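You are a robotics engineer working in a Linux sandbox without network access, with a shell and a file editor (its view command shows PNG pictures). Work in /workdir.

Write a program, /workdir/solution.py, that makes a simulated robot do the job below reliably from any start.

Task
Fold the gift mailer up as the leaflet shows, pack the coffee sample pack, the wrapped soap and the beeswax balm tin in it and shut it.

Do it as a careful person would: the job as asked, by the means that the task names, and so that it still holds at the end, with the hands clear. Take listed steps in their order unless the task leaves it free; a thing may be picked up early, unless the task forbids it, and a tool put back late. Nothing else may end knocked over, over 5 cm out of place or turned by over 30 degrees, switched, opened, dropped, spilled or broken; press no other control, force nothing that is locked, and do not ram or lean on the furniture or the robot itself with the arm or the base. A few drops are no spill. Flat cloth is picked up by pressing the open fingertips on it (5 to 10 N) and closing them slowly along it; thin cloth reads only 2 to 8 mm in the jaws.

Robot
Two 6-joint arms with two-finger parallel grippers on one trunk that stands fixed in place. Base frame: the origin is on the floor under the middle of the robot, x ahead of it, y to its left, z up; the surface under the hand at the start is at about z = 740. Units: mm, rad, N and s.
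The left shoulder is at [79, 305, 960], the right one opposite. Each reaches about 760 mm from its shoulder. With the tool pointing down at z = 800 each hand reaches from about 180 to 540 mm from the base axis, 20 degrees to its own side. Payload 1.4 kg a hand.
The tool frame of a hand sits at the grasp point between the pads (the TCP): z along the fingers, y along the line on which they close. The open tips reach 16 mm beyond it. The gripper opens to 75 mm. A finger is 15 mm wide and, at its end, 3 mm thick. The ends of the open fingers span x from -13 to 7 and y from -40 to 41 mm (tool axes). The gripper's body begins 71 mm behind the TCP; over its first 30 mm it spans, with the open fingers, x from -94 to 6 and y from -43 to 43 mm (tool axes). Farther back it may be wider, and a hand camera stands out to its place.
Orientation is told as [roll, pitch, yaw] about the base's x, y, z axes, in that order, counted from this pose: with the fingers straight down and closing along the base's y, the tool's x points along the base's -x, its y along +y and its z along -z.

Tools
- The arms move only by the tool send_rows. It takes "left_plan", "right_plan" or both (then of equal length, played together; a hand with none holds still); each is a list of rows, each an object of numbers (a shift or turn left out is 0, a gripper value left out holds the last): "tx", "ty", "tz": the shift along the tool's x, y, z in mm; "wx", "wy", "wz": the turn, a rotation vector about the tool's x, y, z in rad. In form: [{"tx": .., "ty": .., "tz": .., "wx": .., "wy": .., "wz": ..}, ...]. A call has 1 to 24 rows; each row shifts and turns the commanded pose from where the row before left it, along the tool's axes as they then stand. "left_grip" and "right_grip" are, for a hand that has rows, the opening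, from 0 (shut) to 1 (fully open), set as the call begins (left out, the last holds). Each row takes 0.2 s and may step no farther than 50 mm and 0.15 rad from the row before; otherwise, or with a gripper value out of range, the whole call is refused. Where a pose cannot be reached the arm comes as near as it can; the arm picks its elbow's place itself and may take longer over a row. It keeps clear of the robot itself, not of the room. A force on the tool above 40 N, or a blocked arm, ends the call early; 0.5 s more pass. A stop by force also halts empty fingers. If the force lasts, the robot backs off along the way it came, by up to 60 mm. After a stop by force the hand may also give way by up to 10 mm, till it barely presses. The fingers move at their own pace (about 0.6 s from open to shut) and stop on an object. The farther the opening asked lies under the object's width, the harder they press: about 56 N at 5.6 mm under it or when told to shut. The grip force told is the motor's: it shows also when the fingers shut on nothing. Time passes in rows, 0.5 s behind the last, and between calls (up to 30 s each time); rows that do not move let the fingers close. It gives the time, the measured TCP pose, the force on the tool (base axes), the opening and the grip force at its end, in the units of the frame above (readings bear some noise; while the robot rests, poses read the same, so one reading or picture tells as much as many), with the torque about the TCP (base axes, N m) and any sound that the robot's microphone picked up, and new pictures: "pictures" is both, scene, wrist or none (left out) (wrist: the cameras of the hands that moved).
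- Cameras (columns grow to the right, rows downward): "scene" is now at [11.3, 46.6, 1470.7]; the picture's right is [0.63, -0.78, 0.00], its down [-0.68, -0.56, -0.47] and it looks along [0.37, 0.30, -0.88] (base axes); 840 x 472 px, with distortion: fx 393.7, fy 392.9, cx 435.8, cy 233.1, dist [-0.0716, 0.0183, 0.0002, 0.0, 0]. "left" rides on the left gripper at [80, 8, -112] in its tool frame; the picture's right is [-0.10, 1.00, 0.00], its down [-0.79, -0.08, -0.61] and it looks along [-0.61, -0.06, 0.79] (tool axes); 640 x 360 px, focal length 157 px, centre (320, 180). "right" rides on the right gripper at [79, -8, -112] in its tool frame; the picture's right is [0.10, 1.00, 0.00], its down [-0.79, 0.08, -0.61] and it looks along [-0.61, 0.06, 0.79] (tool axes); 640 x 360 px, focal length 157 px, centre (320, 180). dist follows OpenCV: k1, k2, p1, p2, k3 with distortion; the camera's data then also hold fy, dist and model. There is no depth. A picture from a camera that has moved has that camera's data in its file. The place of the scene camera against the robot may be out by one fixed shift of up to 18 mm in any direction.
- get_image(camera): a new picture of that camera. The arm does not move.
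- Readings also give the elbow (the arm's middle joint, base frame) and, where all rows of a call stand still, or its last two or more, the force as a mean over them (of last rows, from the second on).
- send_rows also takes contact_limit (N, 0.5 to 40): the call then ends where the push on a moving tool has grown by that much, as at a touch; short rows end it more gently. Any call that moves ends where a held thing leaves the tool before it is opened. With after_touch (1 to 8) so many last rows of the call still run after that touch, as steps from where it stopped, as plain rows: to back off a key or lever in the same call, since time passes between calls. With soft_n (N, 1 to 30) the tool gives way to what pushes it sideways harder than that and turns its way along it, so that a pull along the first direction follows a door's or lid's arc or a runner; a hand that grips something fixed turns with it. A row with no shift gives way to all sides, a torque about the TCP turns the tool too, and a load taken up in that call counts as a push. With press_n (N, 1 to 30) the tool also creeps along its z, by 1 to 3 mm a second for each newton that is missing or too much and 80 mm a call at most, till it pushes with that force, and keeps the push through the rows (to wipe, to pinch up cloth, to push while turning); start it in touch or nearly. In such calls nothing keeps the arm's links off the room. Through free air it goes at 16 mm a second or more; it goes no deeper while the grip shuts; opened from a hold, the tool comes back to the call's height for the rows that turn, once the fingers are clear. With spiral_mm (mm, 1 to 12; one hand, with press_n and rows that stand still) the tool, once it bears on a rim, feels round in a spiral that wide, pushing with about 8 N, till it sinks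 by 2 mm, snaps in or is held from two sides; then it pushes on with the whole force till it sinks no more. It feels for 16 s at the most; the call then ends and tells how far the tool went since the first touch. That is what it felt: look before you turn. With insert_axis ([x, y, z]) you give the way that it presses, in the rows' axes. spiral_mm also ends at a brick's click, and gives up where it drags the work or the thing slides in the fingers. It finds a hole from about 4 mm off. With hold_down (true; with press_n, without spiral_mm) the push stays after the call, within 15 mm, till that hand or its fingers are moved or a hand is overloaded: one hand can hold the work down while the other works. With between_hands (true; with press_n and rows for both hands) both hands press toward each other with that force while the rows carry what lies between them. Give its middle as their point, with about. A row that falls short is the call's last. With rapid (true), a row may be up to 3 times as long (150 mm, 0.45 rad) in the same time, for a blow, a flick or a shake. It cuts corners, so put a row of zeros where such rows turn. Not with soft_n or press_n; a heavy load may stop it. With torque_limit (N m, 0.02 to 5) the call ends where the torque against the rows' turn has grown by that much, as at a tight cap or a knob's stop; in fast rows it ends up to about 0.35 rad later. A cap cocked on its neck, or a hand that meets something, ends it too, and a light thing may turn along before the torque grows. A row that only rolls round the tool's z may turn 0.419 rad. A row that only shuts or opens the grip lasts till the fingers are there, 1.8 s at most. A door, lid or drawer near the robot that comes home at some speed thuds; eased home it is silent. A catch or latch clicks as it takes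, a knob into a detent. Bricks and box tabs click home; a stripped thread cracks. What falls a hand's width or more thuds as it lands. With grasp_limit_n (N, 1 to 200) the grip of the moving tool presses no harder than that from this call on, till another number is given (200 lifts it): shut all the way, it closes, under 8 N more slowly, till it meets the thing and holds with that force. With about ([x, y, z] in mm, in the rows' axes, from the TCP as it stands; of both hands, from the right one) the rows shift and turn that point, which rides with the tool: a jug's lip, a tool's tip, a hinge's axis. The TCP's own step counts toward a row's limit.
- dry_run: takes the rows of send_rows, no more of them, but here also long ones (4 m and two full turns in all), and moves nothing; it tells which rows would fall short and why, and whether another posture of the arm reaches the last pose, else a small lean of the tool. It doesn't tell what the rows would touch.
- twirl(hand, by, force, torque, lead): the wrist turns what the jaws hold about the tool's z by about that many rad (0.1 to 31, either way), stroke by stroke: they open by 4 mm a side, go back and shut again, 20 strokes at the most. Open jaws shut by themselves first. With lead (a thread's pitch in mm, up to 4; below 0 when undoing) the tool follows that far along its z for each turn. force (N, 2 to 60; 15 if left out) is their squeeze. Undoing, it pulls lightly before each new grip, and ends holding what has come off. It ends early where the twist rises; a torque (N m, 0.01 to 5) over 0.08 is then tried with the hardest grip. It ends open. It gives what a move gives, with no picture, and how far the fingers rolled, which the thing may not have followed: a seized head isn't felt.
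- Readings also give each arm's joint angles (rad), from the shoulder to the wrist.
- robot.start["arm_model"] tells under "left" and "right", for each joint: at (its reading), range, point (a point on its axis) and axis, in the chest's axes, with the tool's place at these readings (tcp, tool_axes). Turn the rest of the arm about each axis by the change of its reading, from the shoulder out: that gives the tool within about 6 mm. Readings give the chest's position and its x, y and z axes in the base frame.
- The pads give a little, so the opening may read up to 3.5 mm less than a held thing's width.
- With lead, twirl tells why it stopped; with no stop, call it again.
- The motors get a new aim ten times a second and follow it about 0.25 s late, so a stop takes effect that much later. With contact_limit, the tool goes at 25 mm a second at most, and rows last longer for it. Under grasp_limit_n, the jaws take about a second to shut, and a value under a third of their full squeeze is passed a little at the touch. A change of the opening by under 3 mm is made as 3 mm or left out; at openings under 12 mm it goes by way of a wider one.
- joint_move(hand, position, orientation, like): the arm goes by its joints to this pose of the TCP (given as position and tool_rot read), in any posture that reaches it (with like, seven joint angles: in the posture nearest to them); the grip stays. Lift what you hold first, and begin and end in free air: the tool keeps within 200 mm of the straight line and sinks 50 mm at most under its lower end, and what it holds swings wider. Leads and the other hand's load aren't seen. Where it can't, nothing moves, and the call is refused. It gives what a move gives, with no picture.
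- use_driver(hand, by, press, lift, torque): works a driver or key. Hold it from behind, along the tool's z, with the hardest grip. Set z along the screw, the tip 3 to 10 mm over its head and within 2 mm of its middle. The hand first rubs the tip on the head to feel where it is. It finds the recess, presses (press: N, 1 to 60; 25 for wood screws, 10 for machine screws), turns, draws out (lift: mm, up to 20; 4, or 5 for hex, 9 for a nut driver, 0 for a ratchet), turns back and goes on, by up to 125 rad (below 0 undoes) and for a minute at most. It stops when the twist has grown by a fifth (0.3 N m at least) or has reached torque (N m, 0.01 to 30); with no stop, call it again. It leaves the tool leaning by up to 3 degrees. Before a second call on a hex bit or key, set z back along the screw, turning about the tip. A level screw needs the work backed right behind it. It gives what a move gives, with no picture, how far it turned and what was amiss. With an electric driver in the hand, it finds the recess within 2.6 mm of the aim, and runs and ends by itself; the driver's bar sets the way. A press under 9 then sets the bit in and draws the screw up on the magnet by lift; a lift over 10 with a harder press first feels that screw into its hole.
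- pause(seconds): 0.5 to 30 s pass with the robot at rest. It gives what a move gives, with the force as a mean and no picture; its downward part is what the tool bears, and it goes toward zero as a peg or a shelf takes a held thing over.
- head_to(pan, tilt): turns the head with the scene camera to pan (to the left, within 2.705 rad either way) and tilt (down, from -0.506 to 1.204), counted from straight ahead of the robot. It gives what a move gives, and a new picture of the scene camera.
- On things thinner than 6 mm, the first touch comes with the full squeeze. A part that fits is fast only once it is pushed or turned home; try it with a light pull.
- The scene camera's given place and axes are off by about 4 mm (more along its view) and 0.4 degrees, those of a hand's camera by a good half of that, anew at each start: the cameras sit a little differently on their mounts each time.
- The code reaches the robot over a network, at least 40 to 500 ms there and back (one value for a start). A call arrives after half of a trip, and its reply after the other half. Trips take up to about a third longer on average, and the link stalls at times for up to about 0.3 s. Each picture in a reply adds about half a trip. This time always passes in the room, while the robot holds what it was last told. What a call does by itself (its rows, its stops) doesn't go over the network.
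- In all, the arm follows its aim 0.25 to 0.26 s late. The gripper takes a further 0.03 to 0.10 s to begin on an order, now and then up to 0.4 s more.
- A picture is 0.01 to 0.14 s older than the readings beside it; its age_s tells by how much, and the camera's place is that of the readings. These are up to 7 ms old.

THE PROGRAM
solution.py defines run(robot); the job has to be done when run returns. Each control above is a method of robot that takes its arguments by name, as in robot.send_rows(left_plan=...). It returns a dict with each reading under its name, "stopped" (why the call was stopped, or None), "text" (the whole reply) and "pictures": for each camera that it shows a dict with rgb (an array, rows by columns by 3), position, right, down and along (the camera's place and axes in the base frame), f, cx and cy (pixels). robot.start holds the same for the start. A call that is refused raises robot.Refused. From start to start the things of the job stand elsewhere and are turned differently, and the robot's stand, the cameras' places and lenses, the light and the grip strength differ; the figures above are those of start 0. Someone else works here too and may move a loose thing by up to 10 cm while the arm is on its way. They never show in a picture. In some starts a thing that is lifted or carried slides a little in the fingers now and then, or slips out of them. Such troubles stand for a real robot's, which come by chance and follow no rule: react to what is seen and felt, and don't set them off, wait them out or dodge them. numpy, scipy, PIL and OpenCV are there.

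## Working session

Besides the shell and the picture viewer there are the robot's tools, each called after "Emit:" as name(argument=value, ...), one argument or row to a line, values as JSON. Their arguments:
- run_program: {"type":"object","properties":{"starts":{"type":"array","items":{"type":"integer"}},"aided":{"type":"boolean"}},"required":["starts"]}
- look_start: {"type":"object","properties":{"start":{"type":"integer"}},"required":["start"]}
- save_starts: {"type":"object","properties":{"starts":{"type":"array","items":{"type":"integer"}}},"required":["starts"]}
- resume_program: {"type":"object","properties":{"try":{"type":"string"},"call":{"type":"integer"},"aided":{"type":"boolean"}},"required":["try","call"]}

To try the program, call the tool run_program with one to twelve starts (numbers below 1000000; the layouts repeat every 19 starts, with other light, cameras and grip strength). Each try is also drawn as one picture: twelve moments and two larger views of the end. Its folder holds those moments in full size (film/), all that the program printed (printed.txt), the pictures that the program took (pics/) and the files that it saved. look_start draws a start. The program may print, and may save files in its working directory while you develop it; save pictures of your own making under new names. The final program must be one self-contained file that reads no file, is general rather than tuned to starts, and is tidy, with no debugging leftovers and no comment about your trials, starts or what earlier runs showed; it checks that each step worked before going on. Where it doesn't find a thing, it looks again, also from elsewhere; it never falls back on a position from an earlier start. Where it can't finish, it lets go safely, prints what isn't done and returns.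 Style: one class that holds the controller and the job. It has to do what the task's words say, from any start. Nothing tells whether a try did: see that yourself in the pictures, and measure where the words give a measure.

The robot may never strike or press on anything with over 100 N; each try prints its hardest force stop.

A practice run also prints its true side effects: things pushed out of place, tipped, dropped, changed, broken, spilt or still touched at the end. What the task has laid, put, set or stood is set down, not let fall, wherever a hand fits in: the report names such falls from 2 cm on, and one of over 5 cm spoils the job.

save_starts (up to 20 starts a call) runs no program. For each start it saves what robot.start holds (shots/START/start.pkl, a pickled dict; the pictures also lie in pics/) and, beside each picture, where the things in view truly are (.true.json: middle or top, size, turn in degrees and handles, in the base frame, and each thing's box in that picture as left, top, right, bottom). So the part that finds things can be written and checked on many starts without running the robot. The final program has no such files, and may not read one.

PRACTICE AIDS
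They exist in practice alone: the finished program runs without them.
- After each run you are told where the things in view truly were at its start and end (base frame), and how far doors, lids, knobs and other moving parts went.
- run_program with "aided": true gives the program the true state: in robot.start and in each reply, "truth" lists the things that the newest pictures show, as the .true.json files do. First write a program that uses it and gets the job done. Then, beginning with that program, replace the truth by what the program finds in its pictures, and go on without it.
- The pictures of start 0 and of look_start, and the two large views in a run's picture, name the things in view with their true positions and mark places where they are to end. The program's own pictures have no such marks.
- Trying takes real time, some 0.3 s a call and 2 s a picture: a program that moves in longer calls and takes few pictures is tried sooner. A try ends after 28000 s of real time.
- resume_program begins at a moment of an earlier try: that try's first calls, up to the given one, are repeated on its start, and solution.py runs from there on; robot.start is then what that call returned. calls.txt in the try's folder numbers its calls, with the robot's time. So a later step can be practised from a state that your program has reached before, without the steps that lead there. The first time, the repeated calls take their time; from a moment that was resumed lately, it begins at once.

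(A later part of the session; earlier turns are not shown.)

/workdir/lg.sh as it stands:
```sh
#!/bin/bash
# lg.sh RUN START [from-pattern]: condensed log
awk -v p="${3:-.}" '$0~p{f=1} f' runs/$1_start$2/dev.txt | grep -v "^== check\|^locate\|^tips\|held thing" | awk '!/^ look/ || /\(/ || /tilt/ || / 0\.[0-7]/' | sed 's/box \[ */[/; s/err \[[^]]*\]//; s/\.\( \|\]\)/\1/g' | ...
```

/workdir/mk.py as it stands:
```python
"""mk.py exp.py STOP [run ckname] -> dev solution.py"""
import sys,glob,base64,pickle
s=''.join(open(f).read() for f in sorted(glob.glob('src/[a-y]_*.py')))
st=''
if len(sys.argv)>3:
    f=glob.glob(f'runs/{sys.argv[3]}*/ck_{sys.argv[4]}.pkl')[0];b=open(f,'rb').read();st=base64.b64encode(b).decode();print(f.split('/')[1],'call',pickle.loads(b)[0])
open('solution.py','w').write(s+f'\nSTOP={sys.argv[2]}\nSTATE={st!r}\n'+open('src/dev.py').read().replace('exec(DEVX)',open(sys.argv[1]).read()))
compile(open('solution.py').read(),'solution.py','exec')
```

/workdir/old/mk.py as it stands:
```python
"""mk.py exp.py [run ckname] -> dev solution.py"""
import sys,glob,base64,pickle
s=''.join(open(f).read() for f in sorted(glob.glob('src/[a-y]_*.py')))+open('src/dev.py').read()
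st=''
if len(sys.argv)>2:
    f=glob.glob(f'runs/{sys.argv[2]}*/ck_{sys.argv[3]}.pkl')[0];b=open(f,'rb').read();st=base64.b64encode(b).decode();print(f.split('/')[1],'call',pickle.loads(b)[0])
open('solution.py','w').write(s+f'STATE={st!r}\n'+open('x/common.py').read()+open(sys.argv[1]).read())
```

```bash
cd /workdir; cat src/e_motion.py src/f_place.py
```

```text
    # ---- Moving

    def tip(self, hand, pad=0.):
        """Where the fingertip truly is; pad is its distance from the middle, along the tool's y."""
        tcp, tool = self.forward(hand, self.posture(hand))[:2]
        return self.to_box(tcp + tool @ vec(0, pad, TIP))

    def tool(self, hand):
        return self.heading().T @ self.forward(hand, self.posture(hand))[1]

    def levers(self, hand, q, point):
        """How a point on the tool moves for each joint's turn, in the mailer's axes."""
        _, _, pivots, axes = self.forward(hand, q)
        return np.cross(axes, self.to_world(point) - pivots) @ self.heading(), axes

    def spring(self, hand, point):
        """The soft arm's stiffness at a point on the tool, as a matrix."""
        levers = self.levers(hand, self.posture(hand), point)[0]
        return np.linalg.inv(levers.T @ (levers / STIFFNESS[:, None]) / 1000)

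    def command(self, hand, point, tool, force=(0, 0, 0), pad=0.):
        """The joint command under which the soft arm has its fingertip at the point while it pushes with the force,
        and the room that this leaves to the arm's limits and to the platform."""
        tool = self.heading() @ tool
        q, room = self.inverse(hand, self.to_world(point) - tool @ vec(0, pad, TIP), tool)
        levers, axes = self.levers(hand, q, point)
        give = levers @ vec(*force) / 1000 / STIFFNESS
        excess = max(np.linalg.norm(give @ levers) / 120, np.linalg.norm(give @ axes) / .34)
        q = q - np.radians(self[hand]) + give / max(excess, 1)      # a larger lag would count as a blocked arm
        limits = self.chain[hand]['limits']
        to_limits = np.degrees(np.minimum(q - limits[:, 0], limits[:, 1] - q).min())
        return q, min(room, to_limits, (self.platform_gap(hand, q) - 10) / 2)

    def solve(self, hand, point, tool, *force, pad=0.):
        """The joint command for a pose, with the tool turned a little about its fingertip if it is out of reach else."""
        for give in (0, 2, 4, 7, 10, 14, 19):
            q, room = max((self.command(hand, point, turned(axis, give) @ tool, *force, pad=pad)
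                           for axis in (AXES if give else [UP])), key=lambda option: option[1])
            if room > 0:
                return q
        raise Setback(f'the {hand} hand cannot reach {np.round(self.to_world(point))}')

    def play(self, paths, step=40., grips=None, **options):
        """Takes the hands together through lists of joint commands; grips are openings in mm."""
        length = max(map(len, paths.values()))
        goals = [{hand: path[min(index, len(path) - 1)] for hand, path in paths.items()} for index in range(length)]
        options.update({hand + '_grip': float(opening) / 75 for hand, opening in (grips or {}).items()})
        stops = 0
        while goals:
            plans, ends = self.rows(goals, step)
            self.send(**{hand + '_plan': plan[:24] for hand, plan in plans.items()}, **options)
            if self.reading['stopped'] or 'out of reach' in self.reading['text']:
                stops += 1 if 'held thing' in str(self.reading['stopped']) else 3
                self.aim.update({hand: self.joints(hand) for hand in paths})
                if stops > 5:
                    raise Setback('an arm was stopped')
                goals = goals[np.argmin([sum(np.abs(q - self.aim[h]).sum() for h, q in g.items()) for g in goals]):]
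            else:
                reached, self.aim = ends[:24][-1][0], {**self.aim, **ends[:24][-1][1]}
                goals = goals[reached:]

    def rows(self, goals, step):
        """Rows for each hand and, for each row, how many goals are reached by then and the commands at its end."""
        plans, ends, last = {hand: [] for hand in goals[0]}, [], self.aim
        for index, goal in enumerate(goals):
            count = max(self.rows_needed(hand, last[hand], q, step) for hand, q in goal.items())
            lines = {hand: np.linspace(last[hand], q, count + 1) for hand, q in goal.items()}
            for hand, line in lines.items():
                poses = [self.forward(hand, q)[:2] for q in line]
                for (here, tool), (there, next_tool) in zip(poses, poses[1:]):
                    values = np.r_[tool.T @ (there - here), rotvec(tool.T @ next_tool)]
                    plans[hand].append(dict(zip(('tx', 'ty', 'tz', 'wx', 'wy', 'wz'), map(float, values))))
            ends += [(index + k // count, {hand: line[k] for hand, line in lines.items()}) for k in range(1, count + 1)]
            last = goal
        return plans, ends

    def rows_needed(self, hand, start, goal, step):
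        poses = [self.forward(hand, q)[:2] for q in np.linspace(start, goal, 7)]
        need = max(max(np.linalg.norm(b[0] - a[0]) / step, np.linalg.norm(rotvec(a[1].T @ b[1])) / .14)
                   for a, b in zip(poses, poses[1:]))
        return max(1, int(np.ceil(6 * need)))

    def move(self, hand, *ways, pad=0., grip=None, **options):
        """One hand goes through ways of (point, tool axes[, force])."""
        self.play({hand: [self.solve(hand, *way, pad=pad) for way in ways]},
                  grips=None if grip is None else {hand: grip}, **options)

    def steer(self, hand, point, tool, force=(0, 0, 0), pad=0., within=1.5, most=3., tries=3, **options):
        """Goes to a pose, then makes up for what the soft arm falls short by, with so many newtons at most."""
        extra = np.zeros(3)
        for _ in range(tries):
            self.move(hand, (point, tool, force + extra), pad=pad, **options)
            error = point - self.tip(hand, pad)
            if np.linalg.norm(error) < within:
                break
            extra = capped(extra + self.spring(hand, point) @ error, most)
        return error

    def follow(self, hand, way, knots, holder=None, share=1., pad=0., boost=3.):
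        """Pushes a fingertip through way(*knot) for these knots, never far ahead of where it has got to, while the
        other hand, at the holder's point, takes up that share of the push. Tells whether it got to the end."""
        other = HANDS[hand == 'left']
        knots = np.concatenate([np.linspace(a, b, 30) for a, b in zip(knots, knots[1:])])
        points = np.array([way(*knot)[0] for knot in knots])
        run = np.r_[0, np.cumsum(np.linalg.norm(np.diff(points, axis=0), axis=1))]

        def at(distance):
            return way(*(np.interp(distance, run, column) for column in knots.T))

        reached, push, sideways, stalls = 0, 0, np.zeros(3), 0
        for _ in range(int(run[-1] / 2.3) + 6):
            goal = min(reached + 7, run[-1])
            point, tool, force = at(goal)
            heading = unit(point - at(goal - 3)[0])
            force = force + push * heading + sideways
            paths = {hand: [self.solve(hand, point, tool, force, pad=pad)]}
            if holder:
                paths[other] = [self.solve(other, *holder[:2], holder[2] - share * force * (1, 1, 0))]
            self.play(paths, step=12)
            error = point - self.tip(hand, pad)
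            short = error @ heading
            if self.verbose: print('   f', round(goal), np.round(point), np.round(error), force)
            if goal - short > run[-1] - 2:
                return True
            stalls = stalls + 1 if push >= boost and goal - short < reached + 1 else 0
            if stalls > 1:
                break
            push = np.clip(push + .15 * short, -1, boost)
            sideways = capped(sideways + .5 * self.spring(hand, point) @ (error - short * heading), 2)
            reached = max(goal - short, 0)
        return False

    def grip(self, hand, opening, limit=200):
        """Opens or shuts the fingers while the arm rests. Tells the opening reached."""
        self.send(**{hand + '_plan': [{}] * 3, hand + '_grip': opening / 75}, grasp_limit_n=limit)
        return self.reading[hand + '_opening']

    def send(self, **call):
        self.note(self.robot.send_rows(**call))

    def wait(self, seconds):
        self.note(self.robot.pause(seconds=seconds))

    def note(self, reply):
        self.reading = reply
        self.clicks += reply['text'].count('click')
        if reply['stopped']:
            self.aim = {hand: self.joints(hand) for hand in HANDS}

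    def park(self, poses):
        """Takes the hands out of the scene camera's view of the work."""
        self.play({hand: [self.inverse(hand, *pose)[0]] for hand, pose in poses.items()})

    # ---- Bringing the mailer to where it can be worked on

    def footprint(self):
        """Points of the mailer's edges as seen from above, as complex numbers in its own frame."""
        frames, rim = list(self.frames().values()), self.rim[::3]
        return np.array([frames[int(panel)][0][:, :2] @ (x, y) + frames[int(panel)][1]
                         for x, y, _, _, panel, _ in rim]) @ (1, 1j, 0)

    def clearance(self, poses, points):
        """How far these points of the mailer stay from the other things on the table, for each of its poses."""
        places = poses[..., :1] + 1j * poses[..., 1:2] + points * np.exp(1j * np.radians(poses[..., 2:]))
        cells = self.cells(places)
        return self.free[tuple(np.clip(np.round(part), 0, 300).astype(int) for part in (cells.real, cells.imag))].min(-1)

    def station(self, stage):
        """The pose for a stage that is nearest to its best one while the mailer and the worksites round it are free."""
        best, least, most, worksites = STATIONS[stage]
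        poses = np.stack(np.meshgrid(*np.linspace(least, most, 11).T), -1).reshape(-1, 3)
        room = self.clearance(poses, np.r_[self.footprint(), worksites])
        return poses[np.argmax(np.minimum(room, 16) - .15 * np.linalg.norm((poses - best) * (1, 1, 3), axis=1))]

    def route(self, goal):
        """Poses by way of which the mailer gets to the goal, with a detour where it would brush something."""
        start, points = self['box'], self.footprint()
        turn = (goal[2] - start[2] + 180) % 360 - 180
        middle = complex(points.real.max() + points.real.min(), points.imag.max() + points.imag.min()) / 2
        first, last = (complex(x, y) + middle * np.exp(1j * np.radians(yaw)) for x, y, yaw in (start, goal))
        shares = np.linspace(0, 1, 41)
        ticks = np.arange(-150, 151, 15)
        detours = (ticks[:, None] + 1j * ticks).reshape(-1, 1)
        options = []
        for delay in (0, .15):
            yaws = start[2] + turn * np.clip((shares - delay) / (1 - 2 * delay), 0, 1)
            places = first + (last - first) * shares + detours * np.minimum(np.minimum(shares, 1 - shares) / .15, 1)
            places -= middle * np.exp(1j * np.radians(yaws))
            options.append(np.stack(np.broadcast_arrays(places.real, places.imag, yaws), -1))
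        options = np.concatenate(options)
        room = self.clearance(options, points)
        cramped = (np.maximum(np.minimum(np.linspace(room[0, 0], room[0, -1], 41) - 3, 22) - room, 0) ** 2).mean(1)
        astray = (np.maximum(330 - options[..., 0], 0) + np.maximum(options[..., 1] - 290, 0)).mean(1)
        length = np.linalg.norm(np.diff(options[..., :2], axis=1), axis=2).sum(1)
        return options[np.argmin(cramped + .2 * astray + .03 * length)]

    def bring(self, stage):
        """Moves the mailer to its station for a stage, unless it is well enough placed."""
        _, least, most, worksites = STATIONS[stage]
        goal = self.station(stage)
        for strokes in range(12):
            self.state[SLOT['box']][2] -= 360 * np.round((self['box'][2] - goal[2]) / 360)
            outside = np.abs(self['box'] - np.clip(self['box'], least, most)) * (1, 1, 3)
            room, best_room = self.clearance(np.array([self['box'], goal]), np.r_[self.footprint(), worksites])
            if outside.max() < 3 + strokes and room > min(best_room, 14) - 6 - strokes:
                return
            (self.carry if self['front wall'] > 60 else self.drag)(self.route(goal))
            self.survey()
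        raise Setback('the mailer does not get to where it is worked on')

    def along(self, poses, make):
        """What make() gives with the mailer at each of these poses."""
        here, results = self['box'], []
        try:
            for pose in poses:
                self.state[SLOT['box']] = pose
                results.append(make())
        finally:
            self.state[SLOT['box']] = here
        return results

    def polar(self, hand, point):
        """Distance and bearing, in the mailer's axes, of a point from an arm's foot."""
        offset = point - self.to_box(self.chain[hand]['points'][0])
        return np.hypot(*offset[:2]), np.degrees(np.arctan2(offset[1], offset[0]))

    def reaching(self, hand, point, aside):
        """Axes of a tool that leans back as far as its reach demands, its camera aside or towards the arm's foot."""
        distance, bearing = self.polar(hand, point)
        lean = np.clip((distance - 420) / 5, 5, 45 if aside else 30)
        camera = 180 if not aside else 90 if hand == 'left' else -90
        return attitude(bearing + camera, -lean * cos(bearing), -lean * sin(bearing))

    def drag_points(self, poses):
        """Two flat spots of the blank, far apart, which the hands reach at all these poses. None where there are none."""
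        flat = [index for index, (turn, _) in enumerate(self.frames().values()) if turn[2, 2] > .997]
        grid = np.array([(x, y) for x in range(-180, 181, 30) for y in range(-75, 230, 30)], float)
        around = grid[:, None] + [(-13, -13), (-13, 13), (13, -13), (13, 13), (0, 0)]
        options = {hand: [] for hand in HANDS}
        for point in np.c_[grid, np.full(len(grid), CARD)][np.isin(self.panel_at(around), flat).all(1)]:
            places = np.array(self.along(poses, lambda: self.to_world(point)))
            for hand, side in zip(HANDS, (1, -1)):
                if places[:, 0].min() < 275 or side * (places[:, 1].mean() - poses[:, 1].mean()) < -40:
                    continue
                reach = max(self.along(poses, lambda: self.polar(hand, point)[0]))
                commands, rooms = zip(*self.along(poses, lambda: self.command(
                    hand, point, self.reaching(hand, point, reach > 570), (0, 0, -6))))
                if min(rooms) > 7:
                    worth = side * places[:, 1].mean() - .5 * max(reach - 520, 0) - .3 * abs(places[:, 0].mean() - 380)
                    options[hand].append((worth, point, reach > 570, commands))
        pairs = [(left, right) for left in options['left'] for right in options['right']
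                 if 130 < np.linalg.norm(left[1] - right[1]) < 290]
        for pair in sorted(pairs, key=lambda pair: -pair[0][0] - pair[1][0]):
            if min(map(self.arm_gap, pair[0][3], pair[1][3])) > 30:
                return {hand: option[1:3] for hand, option in zip(HANDS, pair)}

    def drag(self, route):
        """Slides the flat blank along the first part of a route, with a fingertip of each hand pressed on it.
        The tips slip a little on the card, so they go somewhat farther than the blank has to."""
        route = route[0] + 1.25 * (route - route[0])
        run = np.cumsum(np.linalg.norm(np.diff(route, axis=0) * (.25, .25, 1), axis=1))
        for most in (75, 50, 25):
            poses = route[:2 + np.searchsorted(run, run[-1] / np.ceil(run[-1] / most) - .01)]
            spots = self.drag_points(poses[np.linspace(0, len(poses) - 1, 4).astype(int)])
            if spots:
                break
        else:
            raise Setback('the hands do not both reach the blank')

        def way(hand, height=0., force=(0, 0, 0)):
            point, aside = spots[hand]
            return point + height * UP, self.reaching(hand, point, aside), force

        self.play({hand: [self.solve(hand, *way(hand, height)) for height in (170, 90)] for hand in HANDS},
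                  grips={hand: 0 for hand in HANDS})
        self.look(*HANDS)
        poses = poses + np.linspace(self['box'] - poses[0], (0, 0, 0), len(poses))
        poses = poses[np.linspace(0, len(poses) - 1, 10).round().astype(int)]
        self.play({hand: [self.solve(hand, *way(hand, 8))] for hand in HANDS}, step=25)
        self.play({hand: [self.solve(hand, *way(hand, 0, -push * UP)) for push in (3, 9)] for hand in HANDS}, step=8)
        paths = {}
        for hand in HANDS:
            headings = iter(unit(np.gradient(self.along(poses, lambda: self.to_world(spots[hand][0])), axis=0)))
            paths[hand] = self.along(poses, lambda: self.solve(
                hand, *way(hand, 0, 4.6 * next(headings) @ self.heading() - 9 * UP)))
        self.state[SLOT['box']] = poses[0] + .8 * (poses[-1] - poses[0])
        self.play(paths, step=15)
        self.play({hand: [self.solve(hand, self.tip(hand) + height * UP, self.tool(hand)) for height in (3, 70)]
                   for hand in HANDS}, step=20)

    def carry(self, route):
        """Takes the mailer by its front wall and slides it along a route."""
        def way(height=0.):
            angle = self['front wall']
            return arc(-35, -1, angle, 26) + height * UP, turned(X, 90 - angle) @ attitude(180, -18)

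        self.park({'right': PARKED['right']})
        self.move('left', way(190), way(90), grip=40)
        self.look('left')
        self.move('left', way(45))
        self.steer('left', *way(), within=3)
        self.grip('left', 0, 25)
        self.wait(.8)
        if not 1 < self.reading['left_opening'] < 6:
            raise Setback('the front wall is not in the fingers')
        poses = route[::3].tolist() + [route[-1]]
        self.play({'left': self.along(poses, lambda: self.solve('left', *way(3)))}, step=25)
        self.state[SLOT['box']] = route[-1]
        self.move('left', way())
        self.grip('left', 40)
        self.move('left', way(60), way(190))
```

```bash
cd /workdir; cat src/g_fold.py src/y_job.py
```

```text
    # ---- Folding the tray

    def hold(self, hand, point, tool, force=(0, 0, -16)):
        """Presses a fingertip on the mailer to keep it in place."""
        self.move(hand, (point + (0, -70, 170), tool), (point + 90 * UP, tool), grip=0)
        self.look(hand)
        self.move(hand, (point + 18 * UP, tool))
        self.move(hand, (point + 2 * UP, tool), (point, tool, -4 * UP), (point, tool, force), step=8)

    def unhold(self, hand, point, tool):
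        self.move(hand, (point, tool, -4 * UP), (point + 5 * UP, tool), (point + 90 * UP, tool),
                  (point + (0, -70, 170), tool), step=25)

    def prise(self, crease, x):
        """Lifts a flap off the table: one fingertip presses on its crease, the other grips its edge and rocks it up."""
        (_, y), (end, _) = PANELS[crease][1:3]
        width = max(end * (v - y) for _, v in PANELS[crease][3])
        point, opening = vec(x, y - 7 * end, CARD), width + 15

        def tool(lean):
            return attitude(180, 0, -end * lean)

        pad = -end * opening / 2
        self.move('left', (point + 90 * UP, tool(-3)), pad=pad, grip=opening, grasp_limit_n=200)
        self.look('left')
        self.steer('left', point + 8 * UP, tool(-3), pad=pad, step=25)
        middle = point - pad * tool(-3)[:, 1]
        self.move('left', (middle + 2 * UP, tool(-3)), (middle, tool(-3), -15 * UP), step=8)
        print('tips', self.tip('left', pad), self.tip('left', -pad))
        self.grip('left', 0, 18)
        self.wait(.6)
        print('edge', width, self.reading['left_opening'], self.reading['left_grip_force'])
        if not width - 12 < self.reading['left_opening'] < width + 11:
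            raise Setback(f'the edge of the {crease} is not in the fingers')
        pad = -end * self.reading['left_opening'] / 2
        point = vec(*self.tip('left', pad)[:2], CARD)
        self.expect(crease, 21, 8)
        self.move('left', *[(point, tool(lean), -18 * UP) for lean in np.linspace(0, 48, 15)], pad=pad)
        self.wait(4)
        self.move('left', (point + UP, tool(48)), pad=pad, grip=72, grasp_limit_n=200)
        self.move('left', (point + 30 * UP, tool(48)), (point + 90 * UP, tool(0)), pad=pad)
        self.look('left', shift=5)

    def raise_walls(self):
        """The right hand folds the front wall over and keeps it down while the left hand does so with the back wall."""
        def way(end, angle, radius, lean, push=0., height=0.):
            return (arc(28, end, angle, radius) + height * UP, attitude(180, 0, end * lean),
                    push * vec(0, -end * sin(angle), cos(angle)))

        def front(*values):
            return [way(-1, *value) for value in values]

        def back(*values):
            return [way(1, *value) for value in values]

        holder = vec(-15, 10, CARD), attitude(180, -5, 35)
        self.hold('left', *holder)
        self.move('right', *front((3, 75, 45, 0, 70)), grip=0)
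        self.look('right')
        self.steer('right', *way(-1, 3, 75, 45), step=25, within=2)
        self.move('right', *front((8, 52, 45), (22, 45, 45, 1.5)), step=15)
        self.expect('front wall', 140, 4)
        if not self.follow('right', functools.partial(way, -1),
                           [(22, 45, 45, 2), (40, 44, 45, 3), (100, 43, 48, 3.7), (132, 43, 56, 4.3)]):
            raise Setback('the front wall does not fold over')
        point, tool, _ = way(-1, 139, 42, 58)
        self.move('right', (point, tool, (0, 3, -6)), (point, tool, (0, 4, -11)), step=10)
        self.unhold('left', *holder)
        for ear in ('left front ear', 'right front ear'):
            self.expect(ear, -8, 5)
        self.move('left', *back((1, 218, 42, 0, 70)), grip=0)
        self.look('left', shift=4)
        self.steer('left', *way(1, 1, 218, 45), step=25, within=2)
        self.move('left', *back((1.5, 189, 45), (10, 185, 45), (30, 178, 45, .5), (50, 172, 45, .7), (70, 166, 45, 1)),
                  step=25)
        self.wait(2)
        self.move('left', *back((50, 172, 45, .5), (30, 178, 50), (3, 170, 60)), step=25)
        self.move('left', *back((4, 100, 60), (7, 42, 60, .5)), step=20)
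        self.move('left', *back((25, 42, 60, 1.5), (40, 42, 60, 2.5)), step=15)
        if not self.follow('left', functools.partial(way, 1),
                           [(40, 42, 60, 2.5), (60, 42, 55, 3), (80, 42, 45, 3.5), (120, 42, 35, 4.5), (132, 42, 35, 5)]):
            raise Setback('the back wall does not fold over')
        self.move('left', *back((140, 42, 35, 8)), step=15)
        self.wait(8)
        self.move('left', *back((125, 42, 35, 3), (100, 42, 40, 1), (70, 42, 45), (55, 60, 45), (45, 120, 45)), step=25)
        self.move('right', *front((135, 42, 56, 4), (110, 43, 50, 1.5), (65, 43, 45), (65, 110, 45)), step=25)
        for crease, angle in (('front wall', 82), ('back wall', 78), ('left front ear', 0), ('right front ear', 0)):
            self.expect(crease, angle, 5)
        for crease in ('lid', 'tuck flap'):
            self.doubt(crease, 3)

    def fold_ears(self, side):
        """Sweeps the two ears of a side inwards, low down, so that their walls keep their set."""
        hand, other = hands(side)
        holder = vec(-30 * side, -3, CARD), facing(-side, 12, 27)

        def way(angle, gap, outward, forward, push=0., radius=33., height=0.):
            point, inward = self.on_panel(ear, side * (85 + radius), end * 63, gap, {wall: self[wall], ear: angle})
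            return vec(*point[:2], max(point[2], 10) + height), facing(side, outward, forward), push * inward

        def sweep(leans):
            self.doubt(wall, 3)
            self.look(hand)
            self.steer(hand, *way(0, 26, *leans[0]), step=30, within=3)
            self.expect(ear, 88, 8)
            self.move(hand, *[way(angle, gap, *lean, push) for lean, (angle, gap, push) in zip(
                leans, ((0, 13, 0), (30, 7, .7), (60, 5, 1), (90, 4, 1.1), (115, 4, 1.2), (135, 5, 1.2)))], step=12)
            print('ear', self.steer(hand, *way(149, 5, *leans[-1], 1.2), step=8, within=2.5, most=1), self.tip(hand))
            self.wait(5)
            self.move(hand, way(120, 5, *leans[4], .8), way(90, 6, *leans[3]), way(60, 14, *leans[2]), step=25)

        self.hold(other, *holder)
        end, wall, ear = -1, 'front wall', f'{hand} front ear'
        if self[ear] < SET:
            self.move(hand, way(0, 60, 30, 7, height=170), way(0, 30, 48, 7, height=80), grip=0)
            sweep(((48, 8), (48, 12), (45, 15), (42, 15), (42, 14), (44, 12)))
            self.move(hand, way(40, 12, 45, 15, 0, 60), step=25)
        else:
            self.move(hand, way(0, 0, 30, 7, 0, 90, 170), way(0, 0, 48, 7, 0, 85, 60), grip=0)
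        end, wall, ear = 1, 'back wall', f'{hand} back ear'
        if self[ear] < SET:
            self.move(hand, way(0, -10, 48, 8, 0, 75, 5), way(0, 26, 48, 5, 0, 70), step=30)
            sweep(((48, 5), (48, 12), (45, 22), (42, 30), (40, 34), (40, 36)))
        self.move(hand, way(40, 14, 45, 20, 0, 60), way(40, 14, 45, 20, 0, 80, 80), way(40, 14, 30, 20, 0, 130, 165), step=25)
        self.unhold(other, *holder)

    def lid_grip(self, side, angle, tilt=None, back=0.):
        """Where the hand that is free pinches the lid, standing at that angle, while this side is worked on."""
        height, lean = (110, 55) if side > 0 else (92, 64)
        tool = turned(X, (tilt or angle) - 90) @ attitude(0, -side * lean)
        return arc(-60 * side, 1, angle, height) - back * tool[:, 2], tool

    def take_lid(self, side):
        """Pinches the lid, stands it upright and presses the mailer down by it. Tells the pose that holds it so."""
        hand = hands(side)[1]
        self.move(hand, self.lid_grip(side, 80, 97, 110), grip=60, grasp_limit_n=200)
        self.look(hand)
        angle = self['back wall'] + self['lid'] / 2
        self.move(hand, self.lid_grip(side, angle, 97, 100), self.lid_grip(side, angle + 3, 92, 50), step=30)
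        self.steer(hand, *self.lid_grip(side, angle + 5, 90), step=20)
        self.move(hand, self.lid_grip(side, 90), grip=0, step=8)
        self.wait(.5)
        if not 1 < self.reading[hand + '_opening'] < 6:
            raise Setback('the lid is not in the fingers')
        self.expect('back wall', 89, 3)
        self.expect('lid', 3, 3)
        holder = *self.lid_grip(side, 92), -6 * UP
        self.steer(hand, *holder, step=8, within=3)
        return holder

    def drop_lid(self, side):
        hand = hands(side)[1]
        self.move(hand, self.lid_grip(side, 92))
        self.grip(hand, 60)
        self.move(hand, self.lid_grip(side, 90, 96, 100))
        self.expect('back wall', 85, 6)
        self.doubt('lid', 4)

    def square_front_wall(self, side):
        """Pushes the front wall upright, or its ears would stand too high for a side wall to close over them."""
        hand, tool = hands(side)[0], facing(side, 20, 30)

        def way(angle, gap, push=0., height=0.):
            return arc(30 * side, -1, angle, 38) + (0, -gap, height), tool, push * Y

        start = self['front wall']
        self.move(hand, way(start, 50, 0, 140), way(start, 24, 0, 45), grip=0)
        self.look(hand, shift=5)
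        self.steer(hand, *way(start, 16), step=20, within=3)
        self.steer(hand, *way(95, 7, 1.8), step=8, most=1, tries=2)
        print('square', self.tip(hand))
        self.wait(5)
        self.move(hand, way(start, 16), way(start, 40, 0, 70), step=20)
        self.expect('front wall', 85, 4)

    def roll_side(self, side):
        """Rolls a side flap over the ears and locks it, going on from how it stands, while the other hand holds the lid."""
        hand, clicks = hands(side)[0], self.clicks
        wall, curl = self[f'{hand} outer wall'], self[f'{hand} wall top'] + self[f'{hand} inner wall']

        def way(wall, curl, radius, outward, forward, push, pull=0.):
            outer, top, inner, normal = (vec(side * cos(a), 0, sin(a))
                                         for a in (wall, wall + .7 * curl, wall + curl, wall + curl + 90))
            return (vec(side * 88.2, -16, CARD / 2) + 53.2 * outer + 6.7 * top + radius * inner - 2 * normal,
                    facing(side, outward, forward), push * normal + pull * inner)

        holder = self.take_lid(side)
        if self['front wall'] < 84:
            self.square_front_wall(side)
        if curl < 70:
            self.get_under(side, holder)
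            self.move(hand, way(20, 10, 36, 45, 15, .7), way(50, 16, 38, 42, 18, 1), way(75, 20, 38, 35, 28, 1.2),
                      way(90, 30, 36, 32, 34, 1.8), pad=3 * side, step=15)
            self.move(hand, way(90, 55, 35, 28, 38, 2.5), pad=28 * side, grip=50, step=10)
            self.move(hand, way(90, 75, 35, 26, 40, 2.8), way(90, 92, 35, 22, 40, 2.8, .5), pad=28 * side, step=10)
        elif wall < 82 or curl < 160:
            point, tool, _ = way(wall - 6, 80, 30, 22 + .7 * (90 - wall), 30, 0)
            self.move(hand, (point + (side * 50, -40, 100), tool), (point + (side * 20, -10, 40), tool), pad=28 * side, grip=50)
            self.look(hand, shift=5)
            self.steer(hand, point, tool, pad=28 * side, step=15, within=3)
            self.move(hand, way((wall + 90) / 2, 85, 33, 22 + .35 * (90 - wall), 36, .3, 1), way(90, 92, 35, 22, 40, 1.5, 1.5),
                      pad=28 * side, step=10)
        else:
            self.move(hand, (vec(side * 130, -80, 180), facing(side, 10, 30)), (vec(side * 90, -35, 85), facing(side, 0, 38)),
                      grip=26)
            self.look(hand, shift=5)
            self.steer(hand, vec(side * 85.5, -16, 62), facing(side, 0, 38), step=15)
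        if wall < 82 or curl < 160:
            for opening, x, y, z, outward, push in ((46, 94, -4, 38, 10, 2.5), (39, 92, 2, 28, 3, 2), (28, 91, 6, 22, 0, 1.2)):
                self.steer(hand, vec(side * x, y, z), facing(side, outward, 38), vec(-side, 0, -push),
                           pad=-side * opening / 2, grip=opening, step=8, within=4, most=2, tries=2)
        self.lock(side, clicks)
        self.drop_lid(side)

    def get_under(self, side, holder):
        """Lifts the mailer by its lid, slips a finger under a side flap and sets the mailer down again."""
        (hand, other), (spot, grasp, load) = hands(side), holder

        def way(x, z, outward):
            return vec(side * x, 0, z), facing(side, outward, 15)

        self.move(hand, way(235, 170, 30), way(232, 70, 40), pad=3 * side, grip=0, grasp_limit_n=200)
        self.look(hand, shift=5)
        self.steer(hand, *way(222, 8, 50), pad=3 * side, step=25)
        self.steer(other, spot + 32 * UP, grasp, step=10, within=3)
        self.move(hand, way(186, 8, 50), way(186, 25, 48), pad=3 * side, step=15)
        self.move(other, (spot, grasp), (spot, grasp, load / 2), holder, step=10)
        self.expect(f'{hand} outer wall', 11, 6)
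        self.look(hand, shift=4)

    def lock(self, side, clicks):
        """Forks the double wall lightly and strokes it down till its tab clicks home."""
        hand = hands(side)[0]
        point, tool = vec(side * 85.5, 8, 24), facing(side, 0, 38)
        for opening in (9.2, 8.9, 8.6, 9.):
            self.steer(hand, point, tool, -.7 * UP, step=8, within=3)
            self.grip(hand, opening)
            self.move(hand, (point - 10 * UP, tool, (0, 3, -14)), step=8)
            self.wait(1.5)
            print('lock', self.tip(hand), self.reading[hand + '_opening'], self.reading[hand + '_grip_force'])
            self.move(hand, (self.tip(hand), tool), step=12)
            if self.clicks > clicks:
                self.locked.add(hand)
                for crease, angle in LOCKED.items():
                    self.expect(f'{hand} {crease}', angle, 2)
                break
            if self.reading[hand + '_grip_force'] < 1.5 and abs(self.tip(hand)[0]) > 91:
                break
            self.grip(hand, 14)
        self.grip(hand, 24)
        self.move(hand, (self.tip(hand) - 110 * tool[:, 2], tool), (vec(side * 150, -60, 200), facing(side, 10, 30)), step=25)
        self.doubt('front wall', 4)

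    # ---- The job

    def get_ready(self):
        """Finds the blank, the goods and what is in the way, from another angle if need be."""
        self.park(PARKED)
        start = self.state.copy(), self.covariance.copy()
        for pan in PANS:
            self.turn_head(pan)
            shot = self.shoot('scene')
            self.state, self.covariance = start[0].copy(), start[1].copy()
            self.expect('box', (380, 180, 0), 1)
            if self.search_mailer(shot, np.arange(-180, 180, 4), 300) > .7:
                self.balance(shot)
                if self.map_table(shot):
                    return
        raise Setback('the mailer and the goods are not all to be seen')

    def withdraw(self):
        """Lets go of whatever the hands touch and takes them up and away."""
        for hand in HANDS:
            tip, tool, opening = self.tip(hand), self.tool(hand), self.reading[hand + '_opening']
            self.play({hand: [self.joints(hand)]}, step=15)
            if self.reading[hand + '_grip_force'] > 3 and opening > 1:
                self.grip(hand, min(opening + 16, 75))
            out = tip - 70 * tool[:, 2] + 10 * UP
            commands = [self.command(hand, point, tool) for point in (out, vec(*out[:2], max(out[2], 190)))]
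            path = [q for q, room in commands if room > 0]
            if path and tip[2] < 220:
                self.play({hand: path}, step=25)

    def steps(self):
        """The steps in their order: what each is called, whether it is done, its stage, what does it, and the
        creases that it changes."""
        def step(what, done, stage, action, *values, creases=()):
            return what, done, stage, functools.partial(action, *values), creases

        walls = ['front wall', 'back wall']
        raised = min(self[wall] for wall in walls) > 68 or self['right front ear'] > 30
        yield step('prise up the front wall', self['front wall'] > 11, 'walls', self.prise, 'front wall', -30,
                   creases=['front wall'])
        yield step('prise up the tuck flap', self['tuck flap'] > 13 or self['back wall'] > 20, 'walls', self.prise,
                   'tuck flap', -20, creases=['tuck flap'])
        yield step('raise the walls', raised, 'walls', self.raise_walls, creases=walls)
        for side, name in (1, 'right'), (-1, 'left'):
            ears = [f'{name} front ear', f'{name} back ear']
            done = min(self[ear] for ear in ears) > SET or self[f'{name} outer wall'] > 30
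            yield step(f'fold in the {name} ears', done, 'sides', self.fold_ears, side, creases=ears)
        for side, name in (-1, 'left'), (1, 'right'):
            yield step(f'roll the {name} side wall', name in self.locked, 'sides', self.roll_side, side,
                       creases=[f'{name} {crease}' for crease in LOCKED])
        for name in GOODS:
            yield step(f'pack the {name}', name in self.packed, 'packing', self.pack, name)
        shut = self['lid'] > 85
        yield step('fold in the right wing', shut or self['right lid wing'] > 82, 'packing', self.fold_wing, 1,
                   creases=['right lid wing'])
        yield step('crease the tuck flap', shut or self['tuck flap'] > 60, 'packing', self.crease_tuck,
                   creases=['tuck flap'])
        yield step('fold in the left wing', shut or self['left lid wing'] > 82, 'packing', self.fold_wing, -1,
                   creases=['left lid wing'])
        yield step('shut the lid', shut, 'packing', self.shut, creases=['lid', 'tuck flap'])

    def advance(self):
        """Works at the first step that is not done, and looks at what came of it. Tells whether there was one."""
        what, _, stage, action, creases = next((step for step in self.steps() if not step[1]), [None] * 5)
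        if what:
            self.tries[what] += 1
            if self.tries[what] > 5:
                raise Setback(f'five tries to {what} have failed')
            try:
                self.bring(stage)
                action()
            except (Setback, self.robot.Refused) as setback:
                print(f'Could not {what} this time: {setback}.')
                self.withdraw()
            self.survey(creases)
        return bool(what)
```

```bash
cd /workdir; cat src/h_pack.py src/i_shut.py src/dev.py
```

```text
    # ---- Packing

    def ground(self, place):
        """Height of what one of the goods lies on at this place."""
        x, y, _ = np.abs(self.to_box(place))
        on_board = (place @ (1, 1j, 0) - self.board[0]) / self.board[1]
        if x < 80 and y < 48:
            return CARD
        return BOARD[2] * (abs(on_board.real) < BOARD[0] / 2 and abs(on_board.imag) < BOARD[1] / 2)

    def locate(self, name, shot, radius):
        """Looks for one of the goods within this distance of where it was. Tells whether it showed."""
        score, place, bearing = self.spot(name, shot, self.goods[name][0], radius, 2.)
        if score > .55:
            place = onto(self.corrected(shot), place, self.to_world(UP * (self.ground(place) + THICK))[2])
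            score, *self.goods[name] = self.spot(name, shot, place, 8, 1.)
        print('locate', name, shot['name'], round(score, 2), self.to_box(place), bearing - self['box'][2])
        return score > .55

    def is_packed(self, name):
        """Finds one of the goods anywhere on the table, and tells whether it lies well inside the mailer."""
        self.park(PARKED)
        shot = self.shoot('scene')
        if not (self.locate(name, shot, 30) or self.locate(name, shot, 130) or self.locate(name, shot, 400)):
            raise Setback(f'the {name} is not to be seen')
        x, y, _ = self.to_box(self.goods[name][0])
        return abs(x) < 62 and abs(y - 4) < 30

    def choose_grasp(self, name):
        """A hand, and its lean and axes, to take one of the goods across its width as it has to go into the mailer."""
        (place, bearing), (length, width) = self.goods[name], GOODS[name][0]
        point, options = self.to_box(place) - 12 * UP, []
        for hand in HANDS:
            for lean in (36, 44, 28, 20, 12, 4):
                for camera in bearing - self['box'][2] + np.arange(0, 360, 15 if length == width else 180):
                    tool = attitude(camera, lean * cos(camera), lean * sin(camera))
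                    room = min(self.command(hand, point + height * UP, tool)[1] for height in (0, 75))
                    if room > 2:
                        options.append((min(room, 30) / 3 - abs(lean - 36) - 6 * (hand == 'left'), hand, lean, camera))
        if not options:
            raise Setback(f'the {name} is out of reach')
        return max(options)[1:]

    def pack(self, name):
        """Picks one of the goods up and sets it down in its place in the mailer."""
        (length, width), _, slot = GOODS[name]
        if self.is_packed(name):
            return self.packed.add(name)
        hand, lean, camera = self.choose_grasp(name)

        def above(height):
            place, bearing = self.goods[name]
            turn = camera + (length != width) * ((bearing - self['box'][2] - camera + 90) % 180 - 90)
            return self.to_box(place) + (height - THICK) * UP, attitude(turn, lean * cos(turn), lean * sin(turn))

        def check_grip():
            if abs(self.reading[hand + '_opening'] - width) > 7:
                raise Setback(f'the {name} is not in the fingers')

        self.move(hand, above(190), grip=min(width + 24, 75), grasp_limit_n=200)
        self.move(hand, above(100), step=30)
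        if not self.locate(name, self.shoot(hand), 36):
            raise Setback(f'the {name} is no longer where it was')
        self.move(hand, above(40), step=30)
        if self.spot(name, self.shoot(hand), self.goods[name][0], 8, 1.)[0] < .55:
            raise Setback(f'the {name} has been moved')
        self.steer(hand, *above(24), step=20)
        point, tool = above(7)
        self.steer(hand, point, tool, step=10)
        self.move(hand, (point - 8 * UP, tool), (point - 8 * UP, tool, -4 * UP), step=6)
        point[2] = self.tip(hand)[2] + 3
        self.move(hand, (point + 3 * UP, tool))
        self.steer(hand, point, tool, within=1)
        self.grip(hand, 0, 25)
        self.wait(.6)
        print('grip', hand, lean, point, self.reading[hand + '_opening'], self.reading[hand + '_grip_force'])
        check_grip()
        self.move(hand, (point + 20 * UP, tool), step=10)
        check_grip()
        self.move(hand, (point + 75 * UP, tool), step=20)
        inward, forward = -slot[0] / 5, np.clip(lean, 32, 40)
        point = vec(*slot, CARD + 4 + (width * sin(abs(inward)) + length * sin(abs(forward - lean))) / 2)
        gate = [(vec(240, -45, 95), facing(1, 0, 40))] * bool(self.tip(hand)[0] > 90)
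        self.move(hand, *gate, (point + (0, -30, 78), facing(1, inward, 46)), step=25)
        check_grip()
        self.look(hand, 'scene')
        self.steer(hand, point + (0, -6, 66), facing(1, inward, 46), step=15)
        check_grip()
        self.move(hand, (point + (0, -2, 28), facing(1, inward, 40)), step=15)
        self.steer(hand, point, facing(1, inward, forward), step=10, most=1.5)
        self.grip(hand, self.reading[hand + '_opening'] + 7)
        self.goods[name] = self.to_world((*slot, CARD + THICK)), self['box'][2] + 90
        self.move(hand, (point + (0, -6, 28), facing(1, inward, forward)), (point + (0, -25, 70), facing(1, inward, 46)),
                  (point + (0, -80, 125), facing(1, inward, 46)), (point + (0, -70, 190), facing(1, 0, 30)), step=20)
        if self.is_packed(name):
            self.packed.add(name)

    # ---- Shutting

    def on_lid(self, panel, x, y, gap, lid, tuck=0.):
        return self.on_panel(panel, x, y, gap, {'back wall': 90, 'lid': lid, 'tuck flap': tuck})

    def astride(self, lid, tuck, tilt, opening, push=0., press=0., slack=0., up=0., x=0.):
        """The open fingers over the corner of lid and tuck flap: one pushes on the flap, one presses on the lid."""
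        corner, into_lid = self.on_lid('lid', x, 196.8 + CARD / 2, 0, lid)
        into_flap = turned(X, tuck) @ into_lid
        radius = (opening - slack) * cos(lid - tilt) / sin(max(tuck, 90))
        return (corner + radius * np.cross(into_flap, X) + turned(X, tilt) @ vec(0, opening / 2, 2 + up),
                turned(X, tilt) @ attitude(0, 42), push * into_flap + press * into_lid)

    def take_tuck(self):
        """Pinches the creased tuck flap with the right hand and presses the mailer down by it."""
        def way(lid, back=0.):
            tuck = self['tuck flap']
            tool = turned(X, lid + tuck) @ attitude(0, 48)
            return self.on_lid('tuck flap', 40, 196.8 + 24, -CARD / 2, lid, tuck)[0] - back * tool[:, 2], tool

        self.move('right', way(0, 100), grip=50, grasp_limit_n=200)
        self.look('right')
        self.steer('right', *way(self['lid'] + self['back wall'] - 90), step=20)
        self.grip('right', 0)
        self.wait(.5)
        if not 1 < self.reading['right_opening'] < 6:
            raise Setback('the tuck flap is not in the fingers')
        holder = *way(0), -6 * UP
        self.steer('right', *holder, step=8, within=3)
        self.expect('back wall', 89, 3)
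        self.expect('lid', 1, 3)
        return holder

    def fold_wing(self, side):
        """Sweeps a wing of the lid in, far enough for it to spring back to square."""
        hand, other = hands(side)

        def way(angle, gap=4., push=None, back=0.):
            along, across = vec(side * cos(angle), -sin(angle), 0), vec(side * sin(angle), cos(angle), 0)
            tool = (turned(UP, -side * np.clip(angle - 110, 0, 40) / 2)
                    @ attitude(90 - 90 * side, side * (60 + .3 * np.clip(angle - 100, 0, 40))))
            return (vec(side * 77.5, 48, 98) + 31 * along + gap * across - back * tool[:, 2], tool,
                    -(1.5 + angle / 90 if push is None else push) * across)

        holder = self.take_lid(side) if side > 0 else self.take_tuck()
        start = max(self[f'{hand} lid wing'] - 10, 0)
        self.move(hand, way(start, 20, 0, 80), grip=0)
        self.look(hand, shift=4)
        self.move(hand, way(start, 20, 0), step=30)
        self.steer(hand, *way(start, 14, 0))
        self.expect(f'{hand} lid wing', 88, 10)
        print('wing', self.follow(hand, way, [(start,), (152,)], holder))
        self.wait(4)
        self.move(hand, way(125, 4, 1.5), way(100, 4, .3), way(85, 8, 0), way(85, 20, 0), step=15)
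        self.move(other, holder)
        self.move(hand, way(85, 20, 0, 70), step=30)
        if side > 0:
            self.drop_lid(side)
        else:
            self.move(other, holder[:2])
            self.grip(other, 40)
            self.move(other, (holder[0] - 90 * holder[1][:, 2], holder[1]))

    def crease_tuck(self):
        """Bends the tuck flap over, so that later it yields before the lid does."""
        def way(tuck, up=0., push=None):
            push = min(tuck / 10 - 1, 2.9 + tuck / 45) if push is None else push
            return self.astride(2, tuck, 4, 36, push, 0, np.interp(tuck, (95, 105), (5, 2)), up, 25)

        holder = self.take_lid(1)
        start = max(self['tuck flap'] - 5, 20)
        point, tool, _ = way(start)
        self.move('right', (point + (90, 16, 9), tool), grip=36)
        self.look('right', shift=4)
        self.move('right', (point + (0, 16, 4), tool), step=25)
        self.steer('right', point + (0, 10, 4), tool)
        self.expect('tuck flap', 72, 10)
        print('tuck', self.follow('right', way, [(start,), (121,)], holder))
        self.wait(3)
        self.move('right', way(95, 0, 2.5), way(70, 0, .3), way(58, 8, 0), step=15)
        self.move('left', holder)
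        point, tool, _ = way(58, 14)
        self.move('right', (point, tool), (point + (90, 0, 20), tool), step=30)
        self.drop_lid(1)

    def shut(self):
        """Keeps the tuck flap bent under while it swings the lid down, and then presses the lid home."""
        def bent(lid, tuck, tilt, flap_moment, lid_moment):
            radius = 31 * cos(lid - tilt) / sin(tuck)
            lever = 95 - 31 * sin(lid - tilt) + radius * cos(tuck)
            push = flap_moment / radius
            return self.astride(lid, tuck, tilt, 31, push, max(lid_moment - push * (radius + 95 * cos(tuck)), 0) / lever)

        def rear(lid, tilt, press):
            point, into_lid = self.on_lid('lid', 0, 101.9 + 70, 3, lid)
            return point, turned(X, tilt) @ attitude(0, 42), press * into_lid

        spot, grasp, load = holder = vec(-85, -5, 56), facing(-1, 30, 22), vec(2, 0, -14)
        self.move('left', (spot + (-50, -30, 120), grasp), (spot + (-10, -10, 50), grasp), grip=0, step=30)
        self.look('left')
        self.steer('left', spot + 8 * UP, grasp, step=25)
        self.move('left', (spot, grasp, -3 * UP), holder, step=8)
        point, tool, _ = self.astride(0, self['tuck flap'], 4, 40, slack=8, up=12)
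        self.move('right', (point + (60, 0, 50), tool), grip=40)
        self.look('right', shift=3)
        start = self['tuck flap'] - 6
        self.steer('right', *self.astride(self['lid'] + self['back wall'] - 90, self['tuck flap'], 4, 40, slack=8, up=12))
        if not self.follow('right', lambda tuck, push: self.astride(0, tuck, 4, 40, push, slack=8),
                           [(start, 0), (max(start + 8, 80), 1), (max(start + 12, 95), 2.8), (111, 4.3)], holder, .5):
            raise Setback('the tuck flap does not bend under')
        self.grip('right', 31)
        self.expect('lid', 45, 20)
        if not self.follow('right', bent, [(1, 112, 4, 150, 20), (15, 112, 8, 150, 60), (45, 112, 25, 150, 110),
                                           (67, 110, 40, 145, 145)], holder, .5):
            raise Setback('the lid does not swing down')
        self.move('right', rear(68, 30, 2.5), rear(69, 15, 3), pad=-15.5, step=8)
        print('down', self.follow('right', rear, [(69, 15, 3), (78, 0, 5), (90, -8, 7)], holder, .5, -15.5, 6))
        self.move('right', rear(91, -8, 12), pad=-15.5, step=8)
        self.wait(8)
        point, tool, _ = rear(90, -8, 0)
        self.move('right', (point, tool), (point + 20 * UP, tool), (point + (60, 0, 110), tool), pad=-15.5, step=15)
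        self.move('left', (spot, grasp), (spot + 20 * UP, grasp), (spot + (-50, -30, 120), grasp), step=15)
        self.expect('lid', 90, 5)
        self.expect('tuck flap', 88, 5)

import pickle, base64, time, traceback
np.set_printoptions(precision=1, suppress=True, linewidth=200)
_print=print
def print(*a,**k):
    t=' '.join(map(str,a))
    with open('dev.txt','a') as f: f.write(t+'\n')
    if t.startswith(('Could','NOT','Traceback','Not','DONE')) or 'Error' in t: _print(t)
def short(n): return ''.join(w[0] for w in n.split())
class Counter:
    def __init__(s,r,n=0): s.r=r;s.n=n;s.start=r.start;s.Refused=r.Refused;s.truth={};s.log=[];s.ways=[];s.see(r.start);s.last=None
    def see(s,d):
        s.fresh={t['name'].replace('gift mailer ',''):t for t in d.get('truth',[])};s.truth.update(s.fresh)
    def __getattr__(s,k):
        f=getattr(s.r,k)
        def g(**kw):
            d=f(**kw);s.n+=1
            if d.get('pictures'): s.see(d);s.last=d
            x=[l for l in d['text'].split('\n') if not l.startswith(('t:','left_','right_','chest','head','stops so far')) and 'joints allow' not in l and 'picture' not in l and 'camera' not in l]
            if x and k!='get_image': print('!!',s.n,[l[:110] for l in x])
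            return d
        return g
class Dev(MailerJob):
    stage=''
    def true_box(s):
        T=s.robot.fresh
        if 'gift mailer' not in T: return None
        PV={n:PANELS[n][1] for n in('front wall','back wall','left outer wall','right outer wall') if n in T}
        A=np.array([(0,0)]+list(PV.values()),float);B=np.array([T['gift mailer']['centre'][:2]]+[T[n]['pivot'][:2] for n in PV],float)
        a=A-A.mean(0);c=B-B.mean(0)
        y=np.degrees(np.arctan2((a[:,0]*c[:,1]-a[:,1]*c[:,0]).sum(),(a*c).sum())) if len(A)>3 else T['gift mailer']['yaw']
        return np.r_[B.mean(0)-turned(UP,y)[:2,:2]@A.mean(0),y]
    def tstr(s,full=False):
        b=s.true_box();T=s.robot.fresh;o=''
        if b is not None:
            e=s['box']-b;e[2]=(e[2]+180)%360-180;o=f"box {b.round()} err {e}"+(f" tilt {T['gift mailer']['tilt']}" if T['gift mailer']['tilt'] else '')
        return o+' '+' '.join(f"{short(n)}={T[n]['now']:.0f}"+(f"({s[n]:.0f})" if abs(T[n]['now']-s[n])>3 else '') for n in CREASES if n in T and (abs(T[n]['now']-s[n])>3 or full and abs(T[n]['now'])>2))
    def shoot(s,name):
        sh=MailerJob.shoot(s,name);p=dict(s.robot.last['pictures'][name]);p['rgb']=cv2.imencode('.png',p['rgb'])[1]
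        s.robot.log.append(dict(n=s.robot.n,stage=s.stage,name=name,picture=p,truth=s.robot.fresh,box=s.true_box(),state=s.state.copy(),cov=s.covariance.astype(np.float32),cast=dict(getattr(s,'cast',{})),reading={k:v for k,v in s.reading.items() if k not in('pictures','truth','arm_model')}))
        return sh
    def check(s,name):
        st={k:v for k,v in s.__dict__.items() if k not in('robot','reading','panel_map')}
        pickle.dump((s.robot.n,st),open(f'ck_{name}.pkl','wb'));print('== checkpoint',name,s.robot.n,s.tstr(True))
exec(DEVX)
def run(robot):
    if STATE:
        n,st=pickle.loads(base64.b64decode(STATE));j=Dev.__new__(Dev);j.__dict__.update(st);j.robot=Counter(robot,n);j.reading=robot.start;j.trace_blank()
    else: j=Dev(Counter(robot))
    try: main(j)
    except Exception: print(traceback.format_exc()[-900:])
    finally: pickle.dump(j.robot.log,open('log.pkl','wb'));pickle.dump(j.robot.ways,open('ways.pkl','wb'))
```

```bash
cd /workdir; ./lg.sh 090 8; python mk.py y/run.py 3 089_start4 2
```

```text
-- roll the left side wall
square [-31.1 -52.1 40.7]
 look 202 l 0.96 [407 202 -83] lbe=84(88) low=9(13) lwt=6(-0) liw=5(-0)
!! 216 ['heard: click']
lock [-85.8 5.5 11.5] 9.4 7.8
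 survey 227 0.99 [406 203 -84] tf=24 low=90 lwt=82 liw=97 rfe=89 
-- roll the right side wall
 look 243 r 0.98 [407 204 -83] rwt=5(0) riw=5(0)
!! 257 ['heard: click']
lock [86.1 4.9 3.2] 9.4 4.4
 survey 268 0.99 [407 204 -83] tf=24 low=90 lwt=82 liw=97 row=90 rwt=82 riw=97 
DONE 268 527.2 {}
089_start4 call 87
```

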